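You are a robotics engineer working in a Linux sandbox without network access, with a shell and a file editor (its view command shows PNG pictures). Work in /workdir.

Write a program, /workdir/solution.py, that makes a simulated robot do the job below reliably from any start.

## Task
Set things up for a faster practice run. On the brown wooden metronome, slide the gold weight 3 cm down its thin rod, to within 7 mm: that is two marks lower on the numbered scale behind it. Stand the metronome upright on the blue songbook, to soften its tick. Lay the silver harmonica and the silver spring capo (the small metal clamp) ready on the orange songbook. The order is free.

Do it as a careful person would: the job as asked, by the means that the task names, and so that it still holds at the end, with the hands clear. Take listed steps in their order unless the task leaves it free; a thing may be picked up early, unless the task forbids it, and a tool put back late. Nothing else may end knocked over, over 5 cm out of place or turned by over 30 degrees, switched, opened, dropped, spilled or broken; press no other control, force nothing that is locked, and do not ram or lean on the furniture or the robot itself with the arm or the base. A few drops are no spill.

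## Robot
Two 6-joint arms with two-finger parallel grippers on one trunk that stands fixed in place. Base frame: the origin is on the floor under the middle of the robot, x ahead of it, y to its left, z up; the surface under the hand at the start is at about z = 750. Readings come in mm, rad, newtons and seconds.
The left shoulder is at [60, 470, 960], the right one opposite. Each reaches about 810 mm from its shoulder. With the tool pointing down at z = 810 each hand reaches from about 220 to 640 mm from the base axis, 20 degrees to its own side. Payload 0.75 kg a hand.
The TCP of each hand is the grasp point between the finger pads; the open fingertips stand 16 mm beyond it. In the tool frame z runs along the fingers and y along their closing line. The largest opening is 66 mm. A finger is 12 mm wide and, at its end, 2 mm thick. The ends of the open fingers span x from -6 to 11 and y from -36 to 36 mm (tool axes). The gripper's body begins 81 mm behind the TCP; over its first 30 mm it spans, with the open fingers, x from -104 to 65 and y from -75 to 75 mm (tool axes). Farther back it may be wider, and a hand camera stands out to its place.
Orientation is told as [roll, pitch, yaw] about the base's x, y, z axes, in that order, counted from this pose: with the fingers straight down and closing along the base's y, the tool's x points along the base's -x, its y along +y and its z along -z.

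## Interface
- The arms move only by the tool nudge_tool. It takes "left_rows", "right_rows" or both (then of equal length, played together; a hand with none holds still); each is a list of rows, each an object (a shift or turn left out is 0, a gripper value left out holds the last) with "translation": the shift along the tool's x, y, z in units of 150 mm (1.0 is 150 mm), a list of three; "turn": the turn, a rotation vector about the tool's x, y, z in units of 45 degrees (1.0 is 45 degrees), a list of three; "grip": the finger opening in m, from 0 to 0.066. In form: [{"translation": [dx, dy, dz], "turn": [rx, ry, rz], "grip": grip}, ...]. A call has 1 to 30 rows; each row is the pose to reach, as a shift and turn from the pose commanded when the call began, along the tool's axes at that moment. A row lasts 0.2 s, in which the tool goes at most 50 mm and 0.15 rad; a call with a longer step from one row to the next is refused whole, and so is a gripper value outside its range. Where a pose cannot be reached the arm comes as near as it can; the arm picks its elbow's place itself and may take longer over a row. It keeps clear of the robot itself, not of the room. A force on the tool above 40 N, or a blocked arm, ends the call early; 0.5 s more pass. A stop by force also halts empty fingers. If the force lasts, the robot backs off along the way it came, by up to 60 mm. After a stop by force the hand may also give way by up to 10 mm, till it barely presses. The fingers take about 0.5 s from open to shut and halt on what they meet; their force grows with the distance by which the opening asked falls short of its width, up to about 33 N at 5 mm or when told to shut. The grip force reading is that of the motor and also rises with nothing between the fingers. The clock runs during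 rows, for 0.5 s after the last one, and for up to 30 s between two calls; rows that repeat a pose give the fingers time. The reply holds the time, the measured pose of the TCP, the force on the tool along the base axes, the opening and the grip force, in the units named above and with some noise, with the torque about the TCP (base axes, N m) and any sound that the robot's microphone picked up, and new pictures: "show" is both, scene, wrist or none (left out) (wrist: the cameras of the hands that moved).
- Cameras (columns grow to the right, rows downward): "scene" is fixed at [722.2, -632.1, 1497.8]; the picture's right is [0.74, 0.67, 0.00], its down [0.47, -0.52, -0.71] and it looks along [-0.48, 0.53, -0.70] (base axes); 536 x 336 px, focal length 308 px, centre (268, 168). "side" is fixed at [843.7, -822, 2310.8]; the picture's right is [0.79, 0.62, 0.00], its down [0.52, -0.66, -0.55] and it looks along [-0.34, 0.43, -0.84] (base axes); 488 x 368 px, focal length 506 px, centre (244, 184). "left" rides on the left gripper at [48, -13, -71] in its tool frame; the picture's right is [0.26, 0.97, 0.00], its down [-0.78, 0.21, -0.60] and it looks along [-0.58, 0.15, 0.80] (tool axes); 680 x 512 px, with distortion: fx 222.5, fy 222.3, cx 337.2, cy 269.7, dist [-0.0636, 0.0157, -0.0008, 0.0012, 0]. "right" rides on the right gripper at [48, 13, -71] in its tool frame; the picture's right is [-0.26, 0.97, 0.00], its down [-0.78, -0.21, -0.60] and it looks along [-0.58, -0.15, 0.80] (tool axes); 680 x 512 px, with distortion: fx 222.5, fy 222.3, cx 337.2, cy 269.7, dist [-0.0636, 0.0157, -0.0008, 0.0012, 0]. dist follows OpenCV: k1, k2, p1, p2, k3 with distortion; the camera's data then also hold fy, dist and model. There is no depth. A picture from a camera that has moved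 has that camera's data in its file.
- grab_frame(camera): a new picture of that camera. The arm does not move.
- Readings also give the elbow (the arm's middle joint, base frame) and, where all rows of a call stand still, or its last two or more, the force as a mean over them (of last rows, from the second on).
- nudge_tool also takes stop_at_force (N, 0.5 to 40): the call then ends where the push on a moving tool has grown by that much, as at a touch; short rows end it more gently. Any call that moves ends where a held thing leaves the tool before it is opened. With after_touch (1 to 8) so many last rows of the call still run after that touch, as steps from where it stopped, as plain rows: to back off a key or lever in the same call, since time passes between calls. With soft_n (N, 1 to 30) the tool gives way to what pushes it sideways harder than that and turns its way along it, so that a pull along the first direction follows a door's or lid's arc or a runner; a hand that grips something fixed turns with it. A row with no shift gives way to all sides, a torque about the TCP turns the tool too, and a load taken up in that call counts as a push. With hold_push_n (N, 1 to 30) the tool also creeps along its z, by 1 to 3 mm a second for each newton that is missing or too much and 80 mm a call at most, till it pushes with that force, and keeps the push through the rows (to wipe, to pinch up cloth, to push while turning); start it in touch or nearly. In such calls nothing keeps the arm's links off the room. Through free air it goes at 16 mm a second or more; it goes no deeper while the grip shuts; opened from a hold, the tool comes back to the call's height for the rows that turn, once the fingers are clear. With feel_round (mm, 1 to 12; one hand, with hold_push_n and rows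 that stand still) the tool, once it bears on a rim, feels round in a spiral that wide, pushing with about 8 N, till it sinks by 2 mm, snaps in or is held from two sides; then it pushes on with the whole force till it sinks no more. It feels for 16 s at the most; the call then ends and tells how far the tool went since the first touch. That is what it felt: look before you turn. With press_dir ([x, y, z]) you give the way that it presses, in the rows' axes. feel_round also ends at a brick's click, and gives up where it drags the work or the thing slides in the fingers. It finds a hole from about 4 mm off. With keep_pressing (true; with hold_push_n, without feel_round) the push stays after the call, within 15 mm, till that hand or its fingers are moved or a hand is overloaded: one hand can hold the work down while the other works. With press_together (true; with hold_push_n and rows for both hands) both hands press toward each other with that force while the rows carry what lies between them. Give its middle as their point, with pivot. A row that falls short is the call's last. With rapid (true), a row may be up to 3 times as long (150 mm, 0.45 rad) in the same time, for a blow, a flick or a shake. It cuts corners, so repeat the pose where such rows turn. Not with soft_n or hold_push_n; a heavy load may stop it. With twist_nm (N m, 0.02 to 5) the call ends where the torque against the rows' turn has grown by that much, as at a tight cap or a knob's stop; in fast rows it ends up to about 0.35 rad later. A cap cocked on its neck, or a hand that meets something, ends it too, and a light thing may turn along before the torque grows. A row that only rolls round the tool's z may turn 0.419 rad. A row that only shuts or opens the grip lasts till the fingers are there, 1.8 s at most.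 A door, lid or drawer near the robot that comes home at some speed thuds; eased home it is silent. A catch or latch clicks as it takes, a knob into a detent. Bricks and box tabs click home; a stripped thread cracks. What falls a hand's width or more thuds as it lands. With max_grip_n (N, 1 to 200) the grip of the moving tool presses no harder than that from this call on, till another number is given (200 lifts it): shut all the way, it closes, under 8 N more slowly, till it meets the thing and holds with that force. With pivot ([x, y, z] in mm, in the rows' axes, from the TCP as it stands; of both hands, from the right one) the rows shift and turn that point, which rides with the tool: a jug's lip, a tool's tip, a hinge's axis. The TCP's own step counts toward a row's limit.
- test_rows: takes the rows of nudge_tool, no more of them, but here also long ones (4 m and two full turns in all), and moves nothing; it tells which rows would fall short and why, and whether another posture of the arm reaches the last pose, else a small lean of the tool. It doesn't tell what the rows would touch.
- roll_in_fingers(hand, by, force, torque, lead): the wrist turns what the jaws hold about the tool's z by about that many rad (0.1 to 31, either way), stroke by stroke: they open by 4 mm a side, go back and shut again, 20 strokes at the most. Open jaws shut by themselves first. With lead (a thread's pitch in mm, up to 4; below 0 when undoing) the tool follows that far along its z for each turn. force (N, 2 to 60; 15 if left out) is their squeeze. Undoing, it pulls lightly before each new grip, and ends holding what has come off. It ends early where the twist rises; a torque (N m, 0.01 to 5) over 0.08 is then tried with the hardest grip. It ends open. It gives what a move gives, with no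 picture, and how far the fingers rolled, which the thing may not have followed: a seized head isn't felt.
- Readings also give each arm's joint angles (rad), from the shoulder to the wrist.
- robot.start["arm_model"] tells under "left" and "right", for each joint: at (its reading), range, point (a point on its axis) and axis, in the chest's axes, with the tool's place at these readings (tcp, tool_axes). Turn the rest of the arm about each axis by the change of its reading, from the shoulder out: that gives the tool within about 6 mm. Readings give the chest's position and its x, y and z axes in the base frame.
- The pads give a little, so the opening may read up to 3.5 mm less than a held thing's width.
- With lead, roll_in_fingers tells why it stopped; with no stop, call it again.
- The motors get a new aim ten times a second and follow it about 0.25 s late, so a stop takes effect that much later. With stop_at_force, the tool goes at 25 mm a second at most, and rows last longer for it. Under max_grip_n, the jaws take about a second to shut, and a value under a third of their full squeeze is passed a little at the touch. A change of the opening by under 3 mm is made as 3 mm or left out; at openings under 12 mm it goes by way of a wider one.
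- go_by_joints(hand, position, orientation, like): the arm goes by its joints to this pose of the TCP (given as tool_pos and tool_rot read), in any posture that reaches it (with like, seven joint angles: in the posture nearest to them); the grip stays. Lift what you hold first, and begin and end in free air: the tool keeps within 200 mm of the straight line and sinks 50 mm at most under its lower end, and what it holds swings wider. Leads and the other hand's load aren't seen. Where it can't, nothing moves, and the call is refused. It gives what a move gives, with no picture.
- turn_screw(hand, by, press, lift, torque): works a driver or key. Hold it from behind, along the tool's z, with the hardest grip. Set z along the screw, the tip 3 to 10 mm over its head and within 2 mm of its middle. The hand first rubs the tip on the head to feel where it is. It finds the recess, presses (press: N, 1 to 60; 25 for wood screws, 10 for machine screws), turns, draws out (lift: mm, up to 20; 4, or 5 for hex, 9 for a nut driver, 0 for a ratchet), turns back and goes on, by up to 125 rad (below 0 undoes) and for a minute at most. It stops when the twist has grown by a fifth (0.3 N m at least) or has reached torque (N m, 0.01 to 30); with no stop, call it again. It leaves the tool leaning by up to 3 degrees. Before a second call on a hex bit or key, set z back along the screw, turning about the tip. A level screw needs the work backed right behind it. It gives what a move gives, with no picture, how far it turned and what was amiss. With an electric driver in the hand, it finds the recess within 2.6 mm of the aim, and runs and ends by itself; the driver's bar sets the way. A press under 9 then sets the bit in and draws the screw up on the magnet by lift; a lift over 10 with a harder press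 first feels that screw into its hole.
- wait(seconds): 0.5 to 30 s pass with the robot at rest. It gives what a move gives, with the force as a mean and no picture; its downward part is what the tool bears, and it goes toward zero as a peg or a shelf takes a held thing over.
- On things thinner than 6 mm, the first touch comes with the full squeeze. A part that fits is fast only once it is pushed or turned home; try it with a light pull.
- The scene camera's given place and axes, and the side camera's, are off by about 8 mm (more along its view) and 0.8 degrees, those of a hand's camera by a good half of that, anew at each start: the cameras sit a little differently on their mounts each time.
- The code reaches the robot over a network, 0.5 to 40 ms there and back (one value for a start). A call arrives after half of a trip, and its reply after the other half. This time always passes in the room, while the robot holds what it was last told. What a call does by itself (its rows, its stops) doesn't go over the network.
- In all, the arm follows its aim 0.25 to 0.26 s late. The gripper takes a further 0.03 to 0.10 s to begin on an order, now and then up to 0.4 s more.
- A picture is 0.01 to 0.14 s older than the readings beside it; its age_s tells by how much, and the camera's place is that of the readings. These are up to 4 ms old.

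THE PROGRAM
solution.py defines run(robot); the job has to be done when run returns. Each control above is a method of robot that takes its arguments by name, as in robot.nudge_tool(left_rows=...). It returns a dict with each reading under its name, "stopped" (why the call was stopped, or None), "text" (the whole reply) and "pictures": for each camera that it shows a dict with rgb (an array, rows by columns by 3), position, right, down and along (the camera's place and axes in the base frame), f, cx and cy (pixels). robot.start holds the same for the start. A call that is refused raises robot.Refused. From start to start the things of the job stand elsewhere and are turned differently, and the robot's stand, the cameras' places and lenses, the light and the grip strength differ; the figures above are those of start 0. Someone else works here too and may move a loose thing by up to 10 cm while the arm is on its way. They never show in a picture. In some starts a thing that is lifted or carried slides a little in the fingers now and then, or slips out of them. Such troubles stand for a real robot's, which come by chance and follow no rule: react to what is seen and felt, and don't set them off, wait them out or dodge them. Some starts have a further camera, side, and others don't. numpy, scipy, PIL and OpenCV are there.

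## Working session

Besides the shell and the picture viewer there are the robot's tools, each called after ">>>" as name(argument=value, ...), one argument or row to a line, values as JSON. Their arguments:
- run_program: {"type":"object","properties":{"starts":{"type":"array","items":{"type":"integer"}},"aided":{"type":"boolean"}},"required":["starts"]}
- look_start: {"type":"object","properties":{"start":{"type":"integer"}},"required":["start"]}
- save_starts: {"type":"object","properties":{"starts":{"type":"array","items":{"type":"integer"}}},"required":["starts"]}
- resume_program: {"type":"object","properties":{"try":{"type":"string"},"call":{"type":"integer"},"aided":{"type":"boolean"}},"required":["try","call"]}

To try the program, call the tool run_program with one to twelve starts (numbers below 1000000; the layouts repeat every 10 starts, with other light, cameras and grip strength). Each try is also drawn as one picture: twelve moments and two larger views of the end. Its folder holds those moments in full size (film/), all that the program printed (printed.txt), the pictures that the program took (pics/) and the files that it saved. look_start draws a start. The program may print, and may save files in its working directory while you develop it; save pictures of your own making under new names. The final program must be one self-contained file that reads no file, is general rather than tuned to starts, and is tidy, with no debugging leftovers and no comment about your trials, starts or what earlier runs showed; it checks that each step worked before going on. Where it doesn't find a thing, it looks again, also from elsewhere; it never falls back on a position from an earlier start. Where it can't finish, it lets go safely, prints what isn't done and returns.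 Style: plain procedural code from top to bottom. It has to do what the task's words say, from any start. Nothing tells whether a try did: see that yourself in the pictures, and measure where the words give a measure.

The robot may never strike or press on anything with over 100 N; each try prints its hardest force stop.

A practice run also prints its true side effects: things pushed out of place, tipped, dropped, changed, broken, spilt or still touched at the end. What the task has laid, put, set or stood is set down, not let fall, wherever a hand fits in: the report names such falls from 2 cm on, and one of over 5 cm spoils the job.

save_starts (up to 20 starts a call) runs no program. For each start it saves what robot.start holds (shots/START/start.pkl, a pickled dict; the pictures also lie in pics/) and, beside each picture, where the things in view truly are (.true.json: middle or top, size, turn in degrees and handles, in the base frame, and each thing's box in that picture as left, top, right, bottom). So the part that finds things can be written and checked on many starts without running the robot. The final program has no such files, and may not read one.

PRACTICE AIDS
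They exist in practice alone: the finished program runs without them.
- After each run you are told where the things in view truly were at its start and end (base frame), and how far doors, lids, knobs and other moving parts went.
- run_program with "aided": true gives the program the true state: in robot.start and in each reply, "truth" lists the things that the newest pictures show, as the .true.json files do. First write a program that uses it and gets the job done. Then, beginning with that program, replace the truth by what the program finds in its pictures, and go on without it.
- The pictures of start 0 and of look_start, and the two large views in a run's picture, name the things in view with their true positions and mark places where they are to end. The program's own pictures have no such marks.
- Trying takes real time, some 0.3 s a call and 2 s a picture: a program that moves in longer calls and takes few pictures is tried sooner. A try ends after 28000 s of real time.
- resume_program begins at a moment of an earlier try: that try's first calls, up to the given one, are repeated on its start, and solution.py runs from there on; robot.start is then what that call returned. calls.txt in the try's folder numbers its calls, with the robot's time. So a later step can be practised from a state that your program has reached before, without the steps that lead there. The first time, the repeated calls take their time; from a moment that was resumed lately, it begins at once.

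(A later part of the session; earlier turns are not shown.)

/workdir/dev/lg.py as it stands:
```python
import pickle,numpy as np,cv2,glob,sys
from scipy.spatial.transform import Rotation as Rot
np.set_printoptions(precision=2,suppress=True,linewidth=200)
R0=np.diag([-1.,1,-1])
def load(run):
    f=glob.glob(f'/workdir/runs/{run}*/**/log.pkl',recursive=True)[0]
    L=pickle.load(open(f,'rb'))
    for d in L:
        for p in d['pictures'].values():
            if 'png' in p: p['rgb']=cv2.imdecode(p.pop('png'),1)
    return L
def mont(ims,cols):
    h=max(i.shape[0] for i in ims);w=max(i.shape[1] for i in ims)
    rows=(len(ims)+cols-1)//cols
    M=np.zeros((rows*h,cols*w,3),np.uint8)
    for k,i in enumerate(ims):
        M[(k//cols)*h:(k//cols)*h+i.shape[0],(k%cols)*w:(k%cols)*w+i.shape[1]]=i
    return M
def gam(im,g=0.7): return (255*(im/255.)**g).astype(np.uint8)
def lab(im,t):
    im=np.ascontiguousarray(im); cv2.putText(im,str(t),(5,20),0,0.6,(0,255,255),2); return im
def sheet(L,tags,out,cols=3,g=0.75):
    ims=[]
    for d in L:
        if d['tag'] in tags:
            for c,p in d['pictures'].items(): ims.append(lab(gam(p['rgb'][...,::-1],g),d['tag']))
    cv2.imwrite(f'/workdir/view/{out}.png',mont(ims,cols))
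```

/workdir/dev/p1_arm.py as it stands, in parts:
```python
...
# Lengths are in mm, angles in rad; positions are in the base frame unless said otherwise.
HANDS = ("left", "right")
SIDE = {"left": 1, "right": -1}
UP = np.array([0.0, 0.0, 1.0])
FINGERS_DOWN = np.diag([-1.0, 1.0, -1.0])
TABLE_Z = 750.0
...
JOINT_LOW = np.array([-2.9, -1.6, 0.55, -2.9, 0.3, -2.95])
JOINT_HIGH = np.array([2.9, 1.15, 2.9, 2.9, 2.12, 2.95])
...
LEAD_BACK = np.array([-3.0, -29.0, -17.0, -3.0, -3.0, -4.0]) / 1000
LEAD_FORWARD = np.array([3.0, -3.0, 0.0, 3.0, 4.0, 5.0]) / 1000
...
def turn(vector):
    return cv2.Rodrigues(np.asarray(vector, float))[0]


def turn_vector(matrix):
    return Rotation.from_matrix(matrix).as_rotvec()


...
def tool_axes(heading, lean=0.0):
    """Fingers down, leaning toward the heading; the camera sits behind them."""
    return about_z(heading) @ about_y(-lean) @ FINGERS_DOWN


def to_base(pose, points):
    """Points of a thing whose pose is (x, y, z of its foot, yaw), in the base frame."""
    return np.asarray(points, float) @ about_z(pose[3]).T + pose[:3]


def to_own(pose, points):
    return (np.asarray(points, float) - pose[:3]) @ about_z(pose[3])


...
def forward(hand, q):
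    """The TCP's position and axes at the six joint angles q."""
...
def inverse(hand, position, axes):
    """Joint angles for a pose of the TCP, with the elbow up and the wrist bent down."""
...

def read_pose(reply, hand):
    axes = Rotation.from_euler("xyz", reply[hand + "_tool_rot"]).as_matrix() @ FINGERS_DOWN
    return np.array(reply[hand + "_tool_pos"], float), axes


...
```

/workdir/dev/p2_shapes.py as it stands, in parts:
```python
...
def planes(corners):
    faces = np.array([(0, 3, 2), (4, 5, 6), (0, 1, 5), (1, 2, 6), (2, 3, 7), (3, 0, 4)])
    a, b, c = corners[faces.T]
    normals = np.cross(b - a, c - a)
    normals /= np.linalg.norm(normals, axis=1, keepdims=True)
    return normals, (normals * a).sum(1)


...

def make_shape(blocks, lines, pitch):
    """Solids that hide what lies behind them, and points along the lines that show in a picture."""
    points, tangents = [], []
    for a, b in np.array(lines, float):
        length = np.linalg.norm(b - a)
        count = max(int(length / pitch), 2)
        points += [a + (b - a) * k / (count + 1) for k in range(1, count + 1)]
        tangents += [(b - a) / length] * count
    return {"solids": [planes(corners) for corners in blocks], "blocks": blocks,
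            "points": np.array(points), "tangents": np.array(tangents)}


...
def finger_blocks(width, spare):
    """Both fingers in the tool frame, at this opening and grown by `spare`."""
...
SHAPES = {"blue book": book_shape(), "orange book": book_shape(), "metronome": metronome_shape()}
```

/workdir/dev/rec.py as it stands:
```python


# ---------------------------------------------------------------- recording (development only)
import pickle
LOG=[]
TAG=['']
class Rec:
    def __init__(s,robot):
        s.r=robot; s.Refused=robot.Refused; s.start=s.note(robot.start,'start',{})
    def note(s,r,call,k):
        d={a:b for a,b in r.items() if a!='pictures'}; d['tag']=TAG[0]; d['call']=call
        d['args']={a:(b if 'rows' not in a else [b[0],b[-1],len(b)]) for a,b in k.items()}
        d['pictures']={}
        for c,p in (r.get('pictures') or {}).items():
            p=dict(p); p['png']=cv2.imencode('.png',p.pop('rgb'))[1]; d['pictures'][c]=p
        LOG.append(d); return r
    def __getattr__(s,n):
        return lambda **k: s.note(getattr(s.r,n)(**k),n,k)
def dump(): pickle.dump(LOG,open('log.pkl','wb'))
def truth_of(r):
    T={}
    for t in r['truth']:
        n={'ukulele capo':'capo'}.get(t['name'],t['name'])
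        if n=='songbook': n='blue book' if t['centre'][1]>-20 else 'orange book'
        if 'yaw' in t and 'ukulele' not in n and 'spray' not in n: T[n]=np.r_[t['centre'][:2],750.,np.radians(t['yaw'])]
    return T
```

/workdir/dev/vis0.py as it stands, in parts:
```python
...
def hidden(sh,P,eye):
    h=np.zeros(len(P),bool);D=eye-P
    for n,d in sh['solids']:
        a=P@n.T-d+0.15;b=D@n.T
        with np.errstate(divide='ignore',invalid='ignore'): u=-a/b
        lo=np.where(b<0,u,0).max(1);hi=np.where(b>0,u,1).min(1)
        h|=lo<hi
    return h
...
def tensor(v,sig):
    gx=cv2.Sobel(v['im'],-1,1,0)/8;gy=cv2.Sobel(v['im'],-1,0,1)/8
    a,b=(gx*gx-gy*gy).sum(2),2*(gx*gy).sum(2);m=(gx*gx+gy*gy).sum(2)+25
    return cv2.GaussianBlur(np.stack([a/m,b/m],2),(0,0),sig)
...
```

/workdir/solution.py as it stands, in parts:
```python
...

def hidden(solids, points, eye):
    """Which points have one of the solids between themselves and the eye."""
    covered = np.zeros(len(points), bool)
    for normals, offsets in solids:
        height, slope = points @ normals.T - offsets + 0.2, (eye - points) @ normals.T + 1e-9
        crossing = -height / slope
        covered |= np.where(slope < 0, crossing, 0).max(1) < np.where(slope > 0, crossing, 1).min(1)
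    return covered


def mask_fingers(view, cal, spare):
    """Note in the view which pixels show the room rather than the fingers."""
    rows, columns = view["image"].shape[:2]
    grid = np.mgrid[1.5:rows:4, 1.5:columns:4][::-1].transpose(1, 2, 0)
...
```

```bash
cd /workdir/dev; mkdir -p old; cp p1_arm.py p2_shapes.py p3_see.py x1.py old/; python3 - <<'E'
import re
s=open('p1_arm.py').read()
i=s.index('def read_pose')
s=s[:i]+'''def new_arm(robot, hand):
    """All that is known of one arm: its last readings, its calibration, and the things that it has seen."""
    return {"robot": robot, "hand": hand, "reply": robot.start, "lead": (LEAD_BACK + LEAD_FORWARD) / 2,
            "cal": np.zeros(12), "table": TABLE_Z, "things": {}}


def read_pose(arm):
    axes = Rotation.from_euler("xyz", arm["reply"][arm["hand"] + "_tool_rot"]).as_matrix() @ FINGERS_DOWN
    return np.array(arm["reply"][arm["hand"] + "_tool_pos"], float), axes


def read_joints(arm):
    return inverse(arm["hand"], *read_pose(arm))


def opening(arm):
    return arm["reply"][arm["hand"] + "_grip_width"]


def tool_pose(arm):
    """Where the TCP truly is: the readings, corrected by the calibration."""
    return forward(arm["hand"], read_joints(arm) + arm["cal"][:6])


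def joints_for(arm, position, axes):
    return inverse(arm["hand"], position, axes) - arm["cal"][:6]


def margin(path):
    """How far the joints stay from their limits along a path; below 0 it cannot be followed."""
    path = np.atleast_2d(path)
    if len(path) > 1 and np.abs(np.diff(path, axis=0)).max() > 1.0:
        return -1.0
    return min((path - JOINT_LOW).min(), (JOINT_HIGH - path).min())


def straight_path(arm, start, goal, step=25.0, spin=None):
    """Joint angles along a straight line between two poses."""
    (p0, r0), (p1, r1) = start, goal
    spin = turn_vector(r1 @ r0.T) if spin is None else spin
    count = int(np.ceil(max(np.linalg.norm(p1 - p0) / step, np.linalg.norm(spin) / (0.004 * step), 1)))
    return np.array([joints_for(arm, p0 + u * (p1 - p0), turn(u * spin) @ r0)
                     for u in np.arange(1, count + 1) / count])


def nudge(arm, rows, **options):
    arm["reply"] = arm["robot"].nudge_tool(**{arm["hand"] + "_rows": rows}, **options)
    return not arm["reply"]["stopped"]


def play(arm, path, grip=None, rest=0, **options):
    """Follow a path of joint angles, leading each joint by its friction. False if it was stopped."""
    for first in range(0, len(path), 20):
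        lead, last = arm["lead"], read_joints(arm)
        origin, axes = forward(arm["hand"], last + lead)
        rows = []
        for q in path[first:first + 20]:
            lead = lead + np.clip(np.clip(lead + 3 * (q - last), LEAD_BACK, LEAD_FORWARD) - lead, -0.014, 0.014)
            last = q
            p, r = forward(arm["hand"], q + lead)
            rows.append({"translation": (axes.T @ (p - origin) / 150).tolist(),
                         "turn": (turn_vector(axes.T @ r) / (np.pi / 4)).tolist()})
        if first + 20 >= len(path):
            rows += [dict(rows[-1]) for _ in range(rest)]
        if grip is not None:
            rows[0]["grip"] = grip / 1000
        finished = nudge(arm, rows, **options)
        arm["lead"] = np.clip(lead + last - read_joints(arm), LEAD_BACK, LEAD_FORWARD)
        if not finished:
            return False
    return True


def glide(arm, position, axes=None, step=25.0, within=None, **options):
    """Move in a straight line; with `within`, correct until the TCP is that near. False if it fails."""
    axes = tool_pose(arm)[1] if axes is None else axes
    for _ in range(4):
        path = straight_path(arm, tool_pose(arm), (position, axes), step)
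        if margin(path[-1]) < -0.05 or margin(path) < -0.3 or not play(arm, path, **options):
            return False
        if within is None or np.linalg.norm(tool_pose(arm)[0] - position) < within:
            break
    return True


def swing(arm, position, axes, **options):
    """Move through free air with all joints turning evenly."""
    start, goal = read_joints(arm), joints_for(arm, position, axes)
    if margin(goal) < -0.05:
        return False
    poses = [forward(arm["hand"], start + u * (goal - start)) for u in np.linspace(0, 1, 21)]
    pace = max(max(np.linalg.norm(p1 - p0) / 35, np.linalg.norm(turn_vector(r1 @ r0.T)) / 0.11)
               for (p0, r0), (p1, r1) in zip(poses, poses[1:]))
    count = max(int(np.ceil(20 * pace)), 1)
    return play(arm, start + np.outer(np.arange(1, count + 1) / count, goal - start), **options)


def set_grip(arm, width, **options):
    """Open or shut the fingers in place and return the opening that they reach."""
    nudge(arm, [{"grip": width / 1000}, {}, {}], **options)
    return opening(arm)
'''
s=s.replace('HANDS = ("left", "right")\n','')
open('p1_arm.py','w').write(s)

s=open('p2_shapes.py').read()
s=s.replace('''def make_shape(blocks, lines, pitch):
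    """Solids that hide what lies behind them, and points along the lines that show in a picture."""
''','''def hidden(solids, points, eye):
    """Which points have one of the solids between themselves and the eye."""
    covered = np.zeros(len(points), bool)
    for normals, offsets in solids:
        height, slope = points @ normals.T - offsets + 0.2, (eye - points) @ normals.T + 1e-9
        crossing = -height / slope
        covered |= np.where(slope < 0, crossing, 0).max(1) < np.where(slope > 0, crossing, 1).min(1)
    return covered


def make_shape(blocks, lines, pitch):
    """Solids that hide what lies behind them, and points along the lines that show in a picture."""
''')
open('p2_shapes.py','w').write(s)
E
cat > p3_see.py <<'E'


# ---------------------------------------------------------------- pictures

# Spread of a calibration: six joint offsets, the camera's turn and shift on its mount, the table's height.
CAL_SPREAD = np.array([0.02, 0.008, 0.008, 0.05, 0.025, 0.02, 0.006, 0.006, 0.003, 4.0, 3.5, 5.5, 1.0])
# Spread of one picture's turn and shift from where the calibration puts it.
VIEW_SPREAD = np.array([0.0015, 0.0015, 0.0015, 0.35, 0.35, 0.35])


def make_view(arm):
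    """The hand camera's picture in the last reply, with the readings that place it."""
    picture = arm["reply"]["pictures"][arm["hand"]]
    position, axes = read_pose(arm)
    camera = Rotation.from_matrix(np.array([picture["right"], picture["down"], picture["along"]]).T).as_matrix()
    view = {"joints": read_joints(arm), "opening": opening(arm), "slack": np.zeros(6),
            "mount": (axes.T @ (picture["position"] - position), axes.T @ camera),
            "image": cv2.GaussianBlur(np.asarray(picture["rgb"], np.float32), (0, 0), 0.8),
            "focus": np.array([picture["f"], picture.get("fy", picture["f"])]),
            "centre": np.array([picture["cx"], picture["cy"]]),
            "lens": np.array(picture.get("dist", np.zeros(5)), float)}
    place_camera(arm, view)
    mask_fingers(arm, view)
    return view


def camera_pose(hand, view, cal):
    position, axes = forward(hand, view["joints"] + cal[:6])
    return (position + axes @ (view["mount"][0] + cal[9:]) + view["slack"][3:],
            turn(view["slack"][:3]) @ axes @ turn(cal[6:9]) @ view["mount"][1])


def place_camera(arm, view):
    view["eye"], view["axes"] = camera_pose(arm["hand"], view, arm["cal"])


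def project(view, points):
    local = (points - view["eye"]) @ view["axes"]
    depth = np.maximum(local[..., 2], 1.0)
    x, y = local[..., 0] / depth, local[..., 1] / depth
    k1, k2, p1, p2 = view["lens"][:4]
    r = x * x + y * y
    gain = 1 + r * (k1 + r * k2)
    return np.stack([x * gain + 2 * p1 * x * y + p2 * (r + 2 * x * x),
                     y * gain + p1 * (r + 2 * y * y) + 2 * p2 * x * y], -1) * view["focus"] + view["centre"]


def sample(image, pixels):
    """Values of an image at pixel positions; 0 outside of it."""
    grid = np.clip(pixels, -9, 9999).reshape(len(pixels), -1, 2).astype(np.float32)
    return cv2.remap(image, grid, None, cv2.INTER_LINEAR).reshape(pixels.shape[:-1] + image.shape[2:])


def mask_fingers(arm, view):
    """Note in the view which pixels show the room rather than the fingers."""
    rows, columns = view["image"].shape[:2]
    grid = np.mgrid[1.5:rows:4, 1.5:columns:4][::-1].transpose(1, 2, 0)
    matrix = np.array([[view["focus"][0], 0, view["centre"][0]], [0, view["focus"][1], view["centre"][1]], [0, 0, 1]])
    flat = cv2.undistortPoints(grid.reshape(-1, 1, 2), matrix, view["lens"])[:, 0]
    eye = view["mount"][0] + arm["cal"][9:]
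    ends = eye + 200 * np.c_[flat, np.ones(len(flat))] @ (turn(arm["cal"][6:9]) @ view["mount"][1]).T
    fingers = finger_blocks(view["opening"], 1.0 if arm["cal"].any() else 4.0)
    free = ~hidden([planes(corners) for corners in fingers], ends, eye)
    free = cv2.erode(free.reshape(grid.shape[:2]).astype(np.float32), np.ones((3, 3)), borderValue=0)
    view["free"] = cv2.resize(free, (columns, rows))


def in_sight(view, points, things):
    """Which points the view shows, given the fingers and the things as {name: pose}."""
    shown = sample(view["free"], project(view, points)) > 0.5
    for name, pose in things.items():
        shown &= ~hidden(SHAPES[name]["solids"], to_own(pose, points), to_own(pose, view["eye"]))
    return shown


def outline(view, name, things):
    """The visible points on a thing's lines: in its own frame, as pixels, and the lines' normals there."""
    shape, pose = SHAPES[name], things[name]
    points = to_base(pose, shape["points"])
    shown = in_sight(view, points, things)
    pixels = project(view, points[shown])
    along = project(view, to_base(pose, (shape["points"] + shape["tangents"])[shown])) - pixels
    along /= np.linalg.norm(along, axis=1, keepdims=True) + 1e-9
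    return shape["points"][shown], pixels, along[:, ::-1] * [-1, 1]


def match_edges(view, pixels, normals, reach):
    """For each pixel, the likeliest edge within reach along its normal, and a weight for it."""
    steps = np.arange(-reach - 1, reach + 1.01, 0.5)
    along = normals[:, ::-1] * [1, -1]
    grid = (pixels[:, None, None] + steps[:, None, None] * normals[:, None, None]
            + np.arange(-2, 3)[:, None] * along[:, None, None])
    profile = sample(view["image"], grid).mean(2)
    slope = np.linalg.norm(profile[:, 2:] - profile[:, :-2], axis=2)
    before, here, after = slope[:, :-2], slope[:, 1:-1], slope[:, 2:]
    steps = steps[2:-2]
    merit = ((here >= after) & (here > before)) * here / (here + 8) * np.exp(-0.5 * (steps / reach) ** 2)
    best = np.arange(len(pixels)), merit.argmax(1)
    before, here, after = before[best], here[best], after[best]
    shift = steps[best[1]] + 0.25 * np.clip((before - after) / np.minimum(before - 2 * here + after, -1e-6), -1, 1)
    return pixels + shift[:, None] * normals, (merit[best] > 0) * here**2 / (here**2 + 25)


def camera_levers(arm, view):
    """How the camera turns and shifts with each value of its arm's calibration."""
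    levers = []
    for change in np.eye(12) * 1e-4:
        eye, axes = camera_pose(arm["hand"], view, arm["cal"] + change)
        spin = axes @ view["axes"].T
        levers.append(np.r_[spin[2, 1], spin[0, 2], spin[1, 0], eye - view["eye"]] * 1e4)
    return np.array(levers).T


def fit(arm, views, names, reaches, slack=1.0, calibrate=False):
    """Lay the named things' lines on the edges in the views, by moving the things and, a little, the cameras.

    With `calibrate` the arm's calibration and the table's height are fitted along with them.
    """
    things = arm["things"]
    first_view = 13 + 3 * len(names)
    spread = np.r_[CAL_SPREAD * (1 if calibrate else 1e-4), np.tile([30.0, 30.0, 0.3], len(names)),
                   np.tile(VIEW_SPREAD * slack, len(views))]
    for reach in reaches:
        matches = []
        for v, view in enumerate(views):
            place_camera(arm, view)
            for n, name in enumerate(names):
                own, pixels, normals = outline(view, name, things)
                if len(own) > 5:
                    matches.append((v, n, own, normals, *match_edges(view, pixels, normals, reach)))
        for _ in range(3):
            drift = np.zeros(len(spread))
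            drift[:13] = np.r_[arm["cal"], arm["table"] - TABLE_Z] * calibrate
            drift[first_view:] = np.concatenate([view["slack"] for view in views])
            normal, pull = np.diag(spread**-2), -drift / spread**2
            levers = [camera_levers(arm, view) if calibrate else np.zeros((6, 12)) for view in views]
            for v, n, own, normals, found, weight in matches:
                view, pose = views[v], things[names[n]]
                points = to_base(pose, own)
                pixels = project(view, points)
                error = ((found - pixels) * normals).sum(1)
                by_point = np.stack([((project(view, points + e) - pixels) * normals).sum(1) * 100
                                     for e in np.eye(3) / 100], 1)
                by_camera = np.c_[np.cross(by_point, points - view["eye"]), -by_point]
                by_yaw = np.cross(points - pose[:3], by_point)[:, 2]
                rows = np.c_[by_camera @ levers[v], by_point[:, 2], by_point[:, :2], by_yaw, by_camera]
                columns = np.r_[np.arange(13), 13 + 3 * n + np.arange(3), first_view + 6 * v + np.arange(6)]
                weight = weight / (1 + (error / (0.3 * reach)) ** 2) ** 2
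                normal[np.ix_(columns, columns)] += rows.T @ (rows * weight[:, None])
                pull[columns] += rows.T @ (weight * error)
            step = np.linalg.solve(normal, pull)
            if calibrate:
                arm["cal"], arm["table"] = arm["cal"] + step[:12], arm["table"] + step[12]
                arm["doubt"] = np.sqrt(np.diag(np.linalg.inv(normal)))[:13]
                for name in things:
                    things[name] = things[name] + [0, 0, step[12], 0]
            for name, (dx, dy, dyaw) in zip(names, step[13:first_view].reshape(-1, 3)):
                things[name] = things[name] + [dx, dy, 0, dyaw]
            for view, change in zip(views, step[first_view:].reshape(-1, 6)):
                view["slack"] = view["slack"] + change
                place_camera(arm, view)


def look(arm):
    nudge(arm, [{}], show="wrist")
    return make_view(arm)


def aim(arm, target, heading, lean, height, ahead=0.1):
    """A pose at this height from which the camera sees the target just past the fingertips."""
    axes = tool_axes(heading, lean)
    sight = axes @ [-ahead, 0, 1]
    position = target - axes @ [48, -13 * SIDE[arm["hand"]], -71]
    return position + sight * (height - position[2]) / sight[2], axes
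E
cat > off.py <<'E'
import sys,time,types
from lg import *
for f in ('p1_arm.py','p2_shapes.py','p3_see.py','rec.py'): exec(open('/workdir/dev/'+f).read())
RUNS=['006_start0','007_start3','007_start6','007_start7','007_start9']
def views_of(L,hand,arm=None):
    arm=arm or new_arm(types.SimpleNamespace(start=L[0]),hand); V=[]
    for d in L[1:]:
        if hand in d['pictures']:
            arm['reply']=d; v=make_view(arm); v['tag']=d['tag']; v['rgb']=d['pictures'][hand]['rgb']; v['truth']=truth_of(d) if 'truth' in d else {}; V.append(v)
    return arm,V
def draw(v,things,names=None,g=0.75,s=1,mask=False,crop=None):
    im=gam(v['rgb'][...,::-1],g).copy()
    if mask: im[v['free']<.5]//=2; im[v['free']<.5,2]+=40
    if s!=1: im=cv2.resize(im,None,fx=s,fy=s,interpolation=cv2.INTER_CUBIC)
    U=[]
    for n in (things if names is None else names):
        for u in outline(v,n,things)[1]:
            U.append(u); cv2.circle(im,tuple(int(x) for x in np.round(((u+.5)*s-.5)*16)),12,(0,255,0),-1,cv2.LINE_AA,4)
    if crop and U:
        c=(np.min(U,0)+np.max(U,0))/2*s; im=cv2.getRectSubPix(im,(crop,crop),(float(int(c[0]))+.5,float(int(c[1]))+.5))
    return lab(im,v.get('tag',''))
def save(ims,cols,name='a'): cv2.imwrite(f'/workdir/view/{name}.png',mont(ims,cols))
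E
cat > t1.py <<'E'
from off import *
import vis0
def rot_align(arm,v,names,span=7):
    o=[outline(v,n,arm['things']) for n in names]
    P=np.concatenate([to_base(arm['things'][n],x[0]) for n,x in zip(names,o)]);N=np.concatenate([x[2] for x in o])
    if len(P)<20: return 0
    J=vis0.tensor({'im':v['image']},2.5)*v['free'][...,None]
    g=np.radians(np.arange(-span,span+.1,1.));W=np.stack(np.meshgrid(g,g,g),-1).reshape(-1,3)
    Q=(P-v['eye'])[::2]@Rotation.from_rotvec(W).as_matrix()+v['eye'];N=N[::2]
    sc=(sample(J,project(v,Q))*np.stack([N[:,0]**2-N[:,1]**2,2*N[:,0]*N[:,1]],1)).sum(2).mean(1)
    v['slack'][:3]=W[sc.argmax()];place_camera(arm,v);return sc.max()
C={}
for run in RUNS:
    L=load(run);T=truth_of(L[0])
    for hand in ('left','right'):
        t0=time.time()
        arm,V=views_of(L,hand); names=['blue book','orange book']+(['metronome'] if hand=='left' else [])
        arm['things']={n:T[n].copy() for n in names}
        V=[v for v in V if v['tag'][:3] in('sur','cal','met')]
        for v in V: rot_align(arm,v,names)
        fit(arm,V,names,(8,8,6,4,3,2,2),calibrate=True)
        for v in V: v['slack']*=0; mask_fingers(arm,v)
        fit(arm,V,names,(4,3,2,2),calibrate=True)
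        print(run,hand,np.degrees(arm['cal'][:9]),arm['cal'][9:],round(arm['table'],2),'t %.1f'%(time.time()-t0))
        print('     doubt',np.degrees(arm['doubt'][:9]),arm['doubt'][9:],'slack',np.sqrt(np.mean([v['slack']**2 for v in V],0))/VIEW_SPREAD)
        C[run,hand]=(arm['cal'],arm['table'],arm['things'])
        if run==RUNS[0]: save([cv2.resize(draw(v,arm['things'],mask=True),None,fx=.8,fy=.8,interpolation=cv2.INTER_AREA) for v in V[::2][:6]],3,hand)
pickle.dump(C,open('cals.pkl','wb'))
E
python3 t1.py
```

```text
006_start0 left [-0.01  0.14  0.32  4.51 -0.45 -0.78  0.18 -0.21  0.02] [ 4.09 -0.24 -1.54] 748.43 t 3.6
     doubt [0.96 0.06 0.09 0.04 0.08 0.18 0.04 0.05 0.17] [0.32 0.29 0.52 0.66] slack [0.73 0.42 0.54 0.28 0.45 0.37]
006_start0 right [ 0.    0.09 -0.25 -2.74 -0.55  0.38 -0.15 -0.32  0.02] [-1.57 -4.71 10.23] 750.69 t 2.0
     doubt [1.   0.11 0.12 0.05 0.08 0.22 0.07 0.07 0.17] [0.4  0.41 0.68 0.76] slack [0.16 0.26 0.28 0.27 0.26 0.31]
007_start3 left [-0.    0.32  0.14 -0.44  0.35 -1.81  0.1   0.2   0.04] [-3.01  1.35  9.45] 749.66 t 3.3
     doubt [0.97 0.07 0.1  0.04 0.09 0.18 0.04 0.05 0.17] [0.3  0.3  0.55 0.65] slack [0.49 0.27 0.33 0.18 0.31 0.44]
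007_start3 right [ 0.    0.19 -0.04  3.99  1.96 -3.5  -0.34 -0.43 -0.09] [3.69 4.75 2.4 ] 748.59 t 1.9
     doubt [1.02 0.1  0.11 0.04 0.08 0.21 0.06 0.07 0.17] [0.41 0.38 0.62 0.68] slack [0.65 0.54 0.71 0.38 0.24 0.33]
007_start6 left [ 0.    0.33 -0.25  1.53 -1.34  1.98  0.12 -0.4  -0.05] [ 3.31  2.67 -6.33] 750.29 t 3.4
     doubt [0.95 0.07 0.1  0.04 0.08 0.19 0.04 0.05 0.17] [0.32 0.3  0.58 0.67] slack [0.38 0.29 0.28 0.33 0.26 0.4 ]
007_start6 right [ 0.   -0.29  0.53 -2.27  2.16 -0.67 -0.03 -0.04 -0.02] [-5.05  1.96  8.22] 750.64 t 1.9
     doubt [1.02 0.11 0.13 0.04 0.09 0.21 0.06 0.07 0.17] [0.42 0.36 0.66 0.7 ] slack [0.56 0.33 0.35 0.25 0.18 0.16]
007_start7 left [ 0.    0.65 -0.06  2.99 -2.03  1.62 -0.25 -0.03 -0.03] [ 4.18 -1.24  0.65] 747.46 t 3.5
     doubt [0.95 0.06 0.1  0.04 0.07 0.19 0.04 0.04 0.17] [0.31 0.29 0.58 0.65] slack [0.96 1.3  0.52 0.55 0.49 0.61]
007_start7 right [-0.    0.25 -0.3  -3.59 -0.69  1.17  0.06 -0.22  0.03] [ 1.48 -1.94 -2.41] 750.8 t 1.9
     doubt [1.   0.12 0.12 0.05 0.08 0.22 0.08 0.08 0.17] [0.45 0.47 0.75 0.76] slack [0.17 0.32 0.39 0.27 0.22 0.3 ]
007_start9 left [-0.    0.34 -0.04 -0.93  1.07 -2.67  0.55 -0.35  0.06] [-4.19  4.13 -0.54] 749.98 t 3.2
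     doubt [0.95 0.07 0.09 0.04 0.07 0.18 0.04 0.05 0.17] [0.32 0.29 0.53 0.67] slack [0.46 0.52 0.52 0.38 0.25 0.33]
007_start9 right [-0.   -0.2   0.27 -0.35  0.91  3.44 -0.03  0.25  0.08] [-2.69 -2.21  0.52] 750.33 t 2.0
     doubt [0.99 0.11 0.11 0.05 0.07 0.22 0.08 0.08 0.17] [0.46 0.46 0.7  0.77] slack [0.26 0.24 0.19 0.2  0.2  0.18]
```

View /workdir/view/left.png

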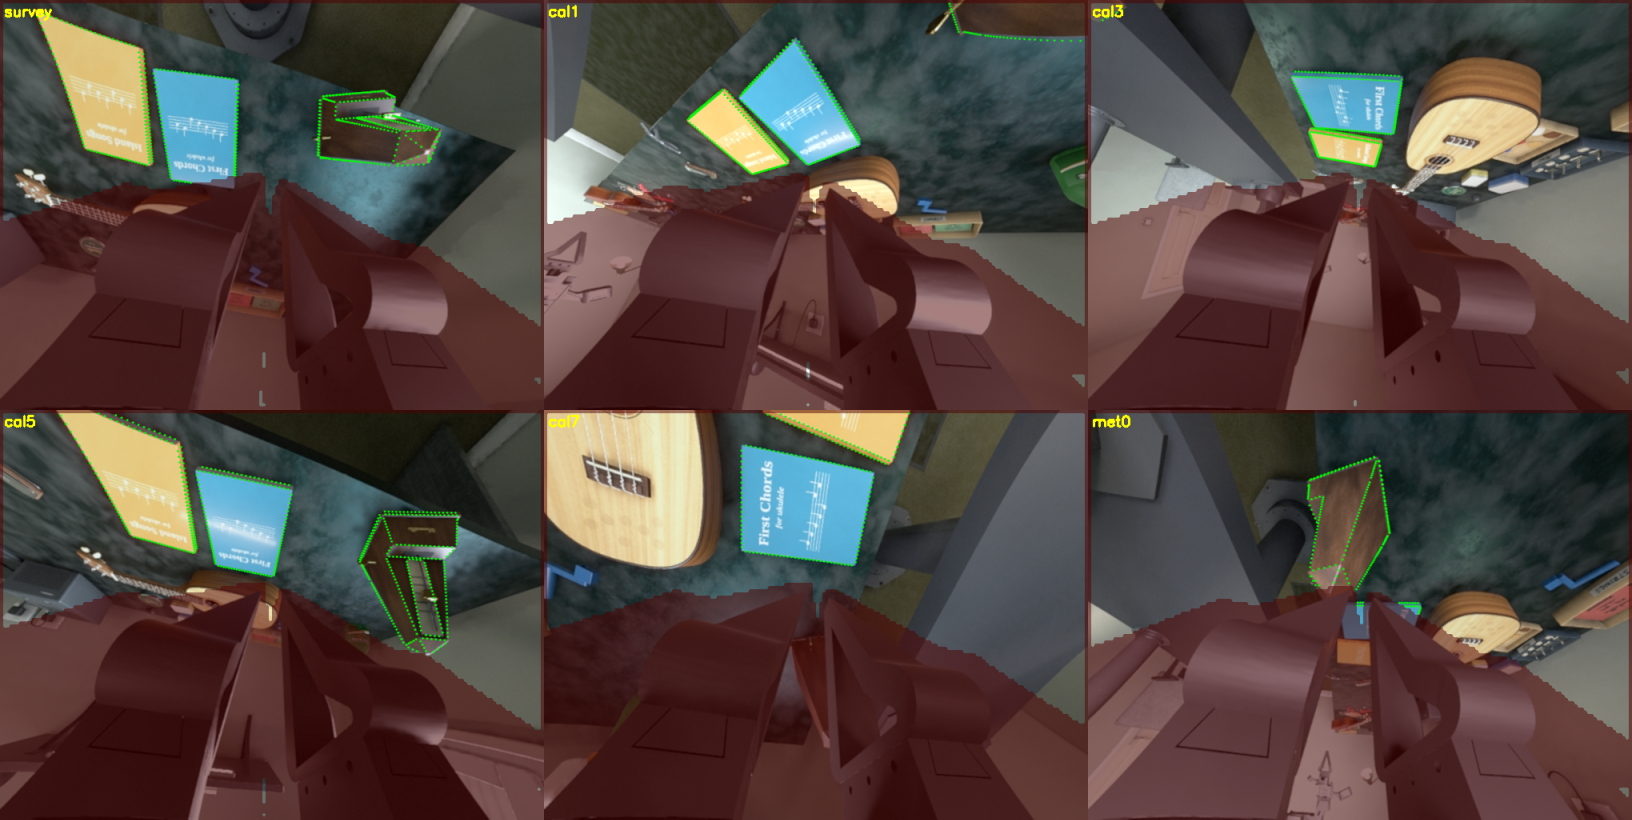

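```bash
cd /workdir/dev; cat >> off.py <<'E'
def calibrated(run,hand,L=None):
    L=L or load(run); C=pickle.load(open('/workdir/dev/cals.pkl','rb'))
    arm=new_arm(types.SimpleNamespace(start=L[0]),hand); arm['cal'],arm['table'],arm['things']=C[run,hand]
    return views_of(L,hand,arm)
def tool_view(arm,v):
    w=dict(v); w['eye']=v['mount'][0]+arm['cal'][9:]; w['axes']=turn(arm['cal'][6:9])@v['mount'][1]; return w
E
cat > t2.py <<'E'
from off import *
ims=[]
for hand in ('left','right'):
  for run in RUNS:
    arm,V=calibrated(run,hand); V=[v for v in V if abs(v['opening']-V[0]['opening'])<.3]
    im=np.median([v['rgb'] for v in V],0)*0+np.mean([np.hypot(*np.gradient(np.log(v['rgb'].mean(2)+10))) for v in V],0)[...,None]*1200
    w=tool_view(arm,V[0]); s=5; c=np.round(project(w,np.array([6,0,8.])))
    im=cv2.resize(cv2.getRectSubPix(np.clip(im,0,255).astype(np.uint8),(75,75),tuple(c)),None,fx=s,fy=s,interpolation=cv2.INTER_CUBIC)
    h=V[0]['opening']/2
    for y in (-h,h):
        for a,b in (((-1,y,16),(9,y,16)),((9,y,16),(13,y,0))):
            u=(project(w,np.array([a,b],float))-c+37.5)*s-.5
            cv2.line(im,*[tuple(int(x) for x in p) for p in u],(0,0,255),1)
    ims.append(lab(im,'%s %s %.1f'%(run[-1],hand,h*2)))
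save(ims,5)
E
python3 t2.py
```

```text
(no output)
```

View /workdir/view/a.png

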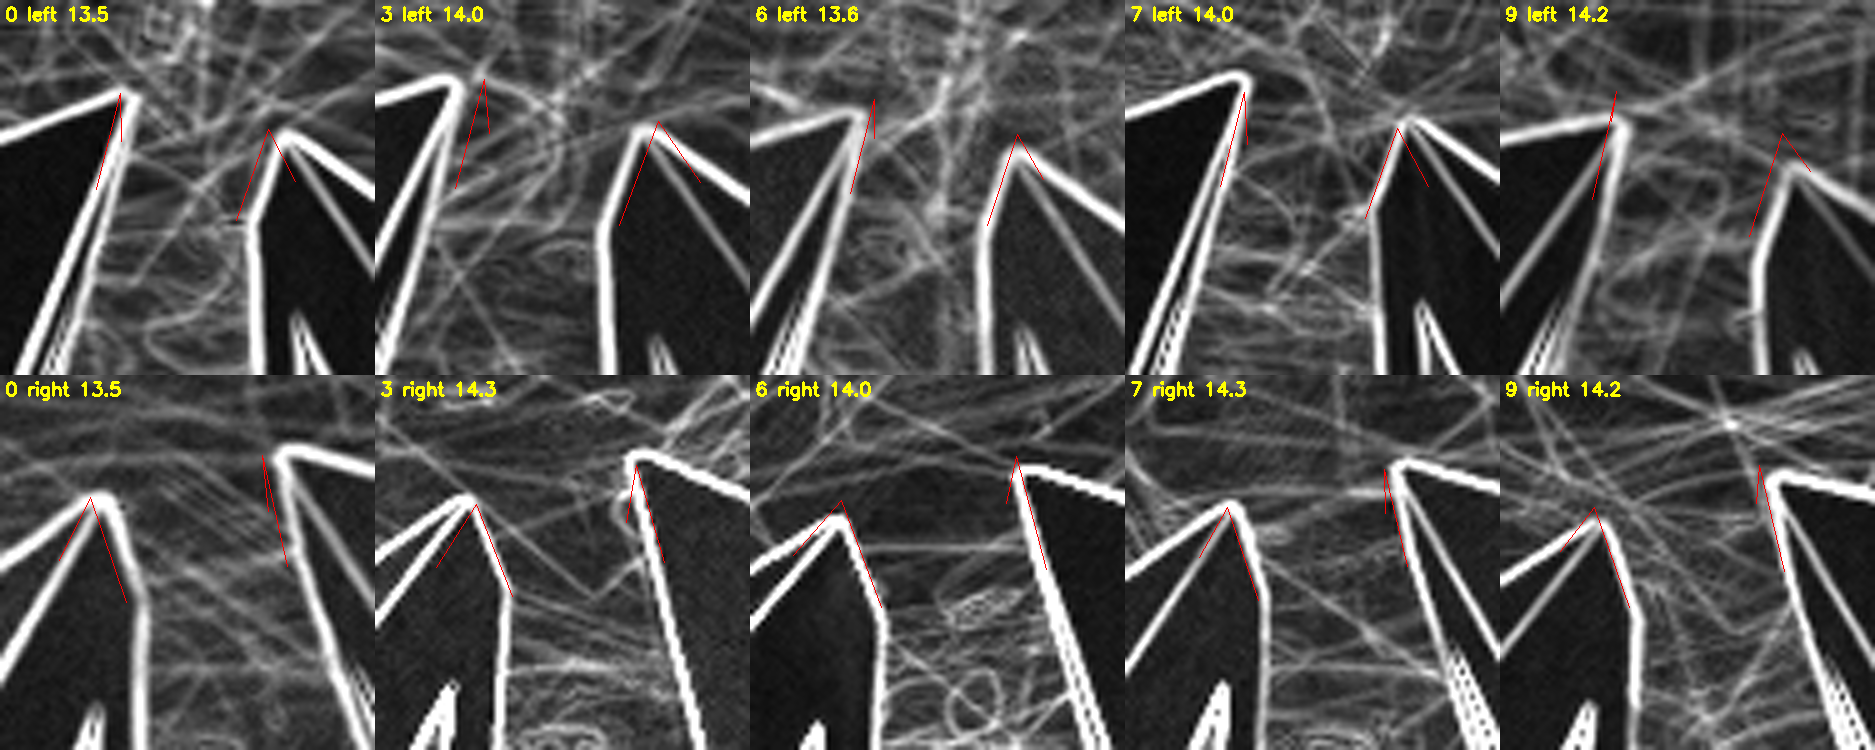

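```bash
cd /workdir/dev; cat > t3.py <<'E'
from off import *
ims=[]
for run,hand,op in (('007_start7','right',66),('007_start7','right',14),('007_start6','left',14)):
    arm,V=calibrated(run,hand); V=[v for v in V if abs(v['opening']-op)<2]
    im=np.mean([np.hypot(*np.gradient(np.log(v['rgb'].mean(2)+10))) for v in V],0)[...,None]*600+np.mean([v['rgb'] for v in V],0)*1.2
    im=np.clip(im,0,255).astype(np.uint8)[170:512,100:600]
    im=cv2.resize(im,None,fx=2,fy=2,interpolation=cv2.INTER_CUBIC)
    for x in range(100,600,50): cv2.putText(im,str(x),((x-100)*2,12),0,.4,(0,255,255),1); cv2.line(im,((x-100)*2,0),((x-100)*2,20),(0,255,255),1)
    for y in range(200,512,50): cv2.putText(im,str(y),(0,(y-170)*2),0,.4,(0,255,255),1); cv2.line(im,(0,(y-170)*2),(20,(y-170)*2),(0,255,255),1)
    ims.append(im)
save(ims[:2],2)
E
python3 t3.py
```

```text
(no output)
```

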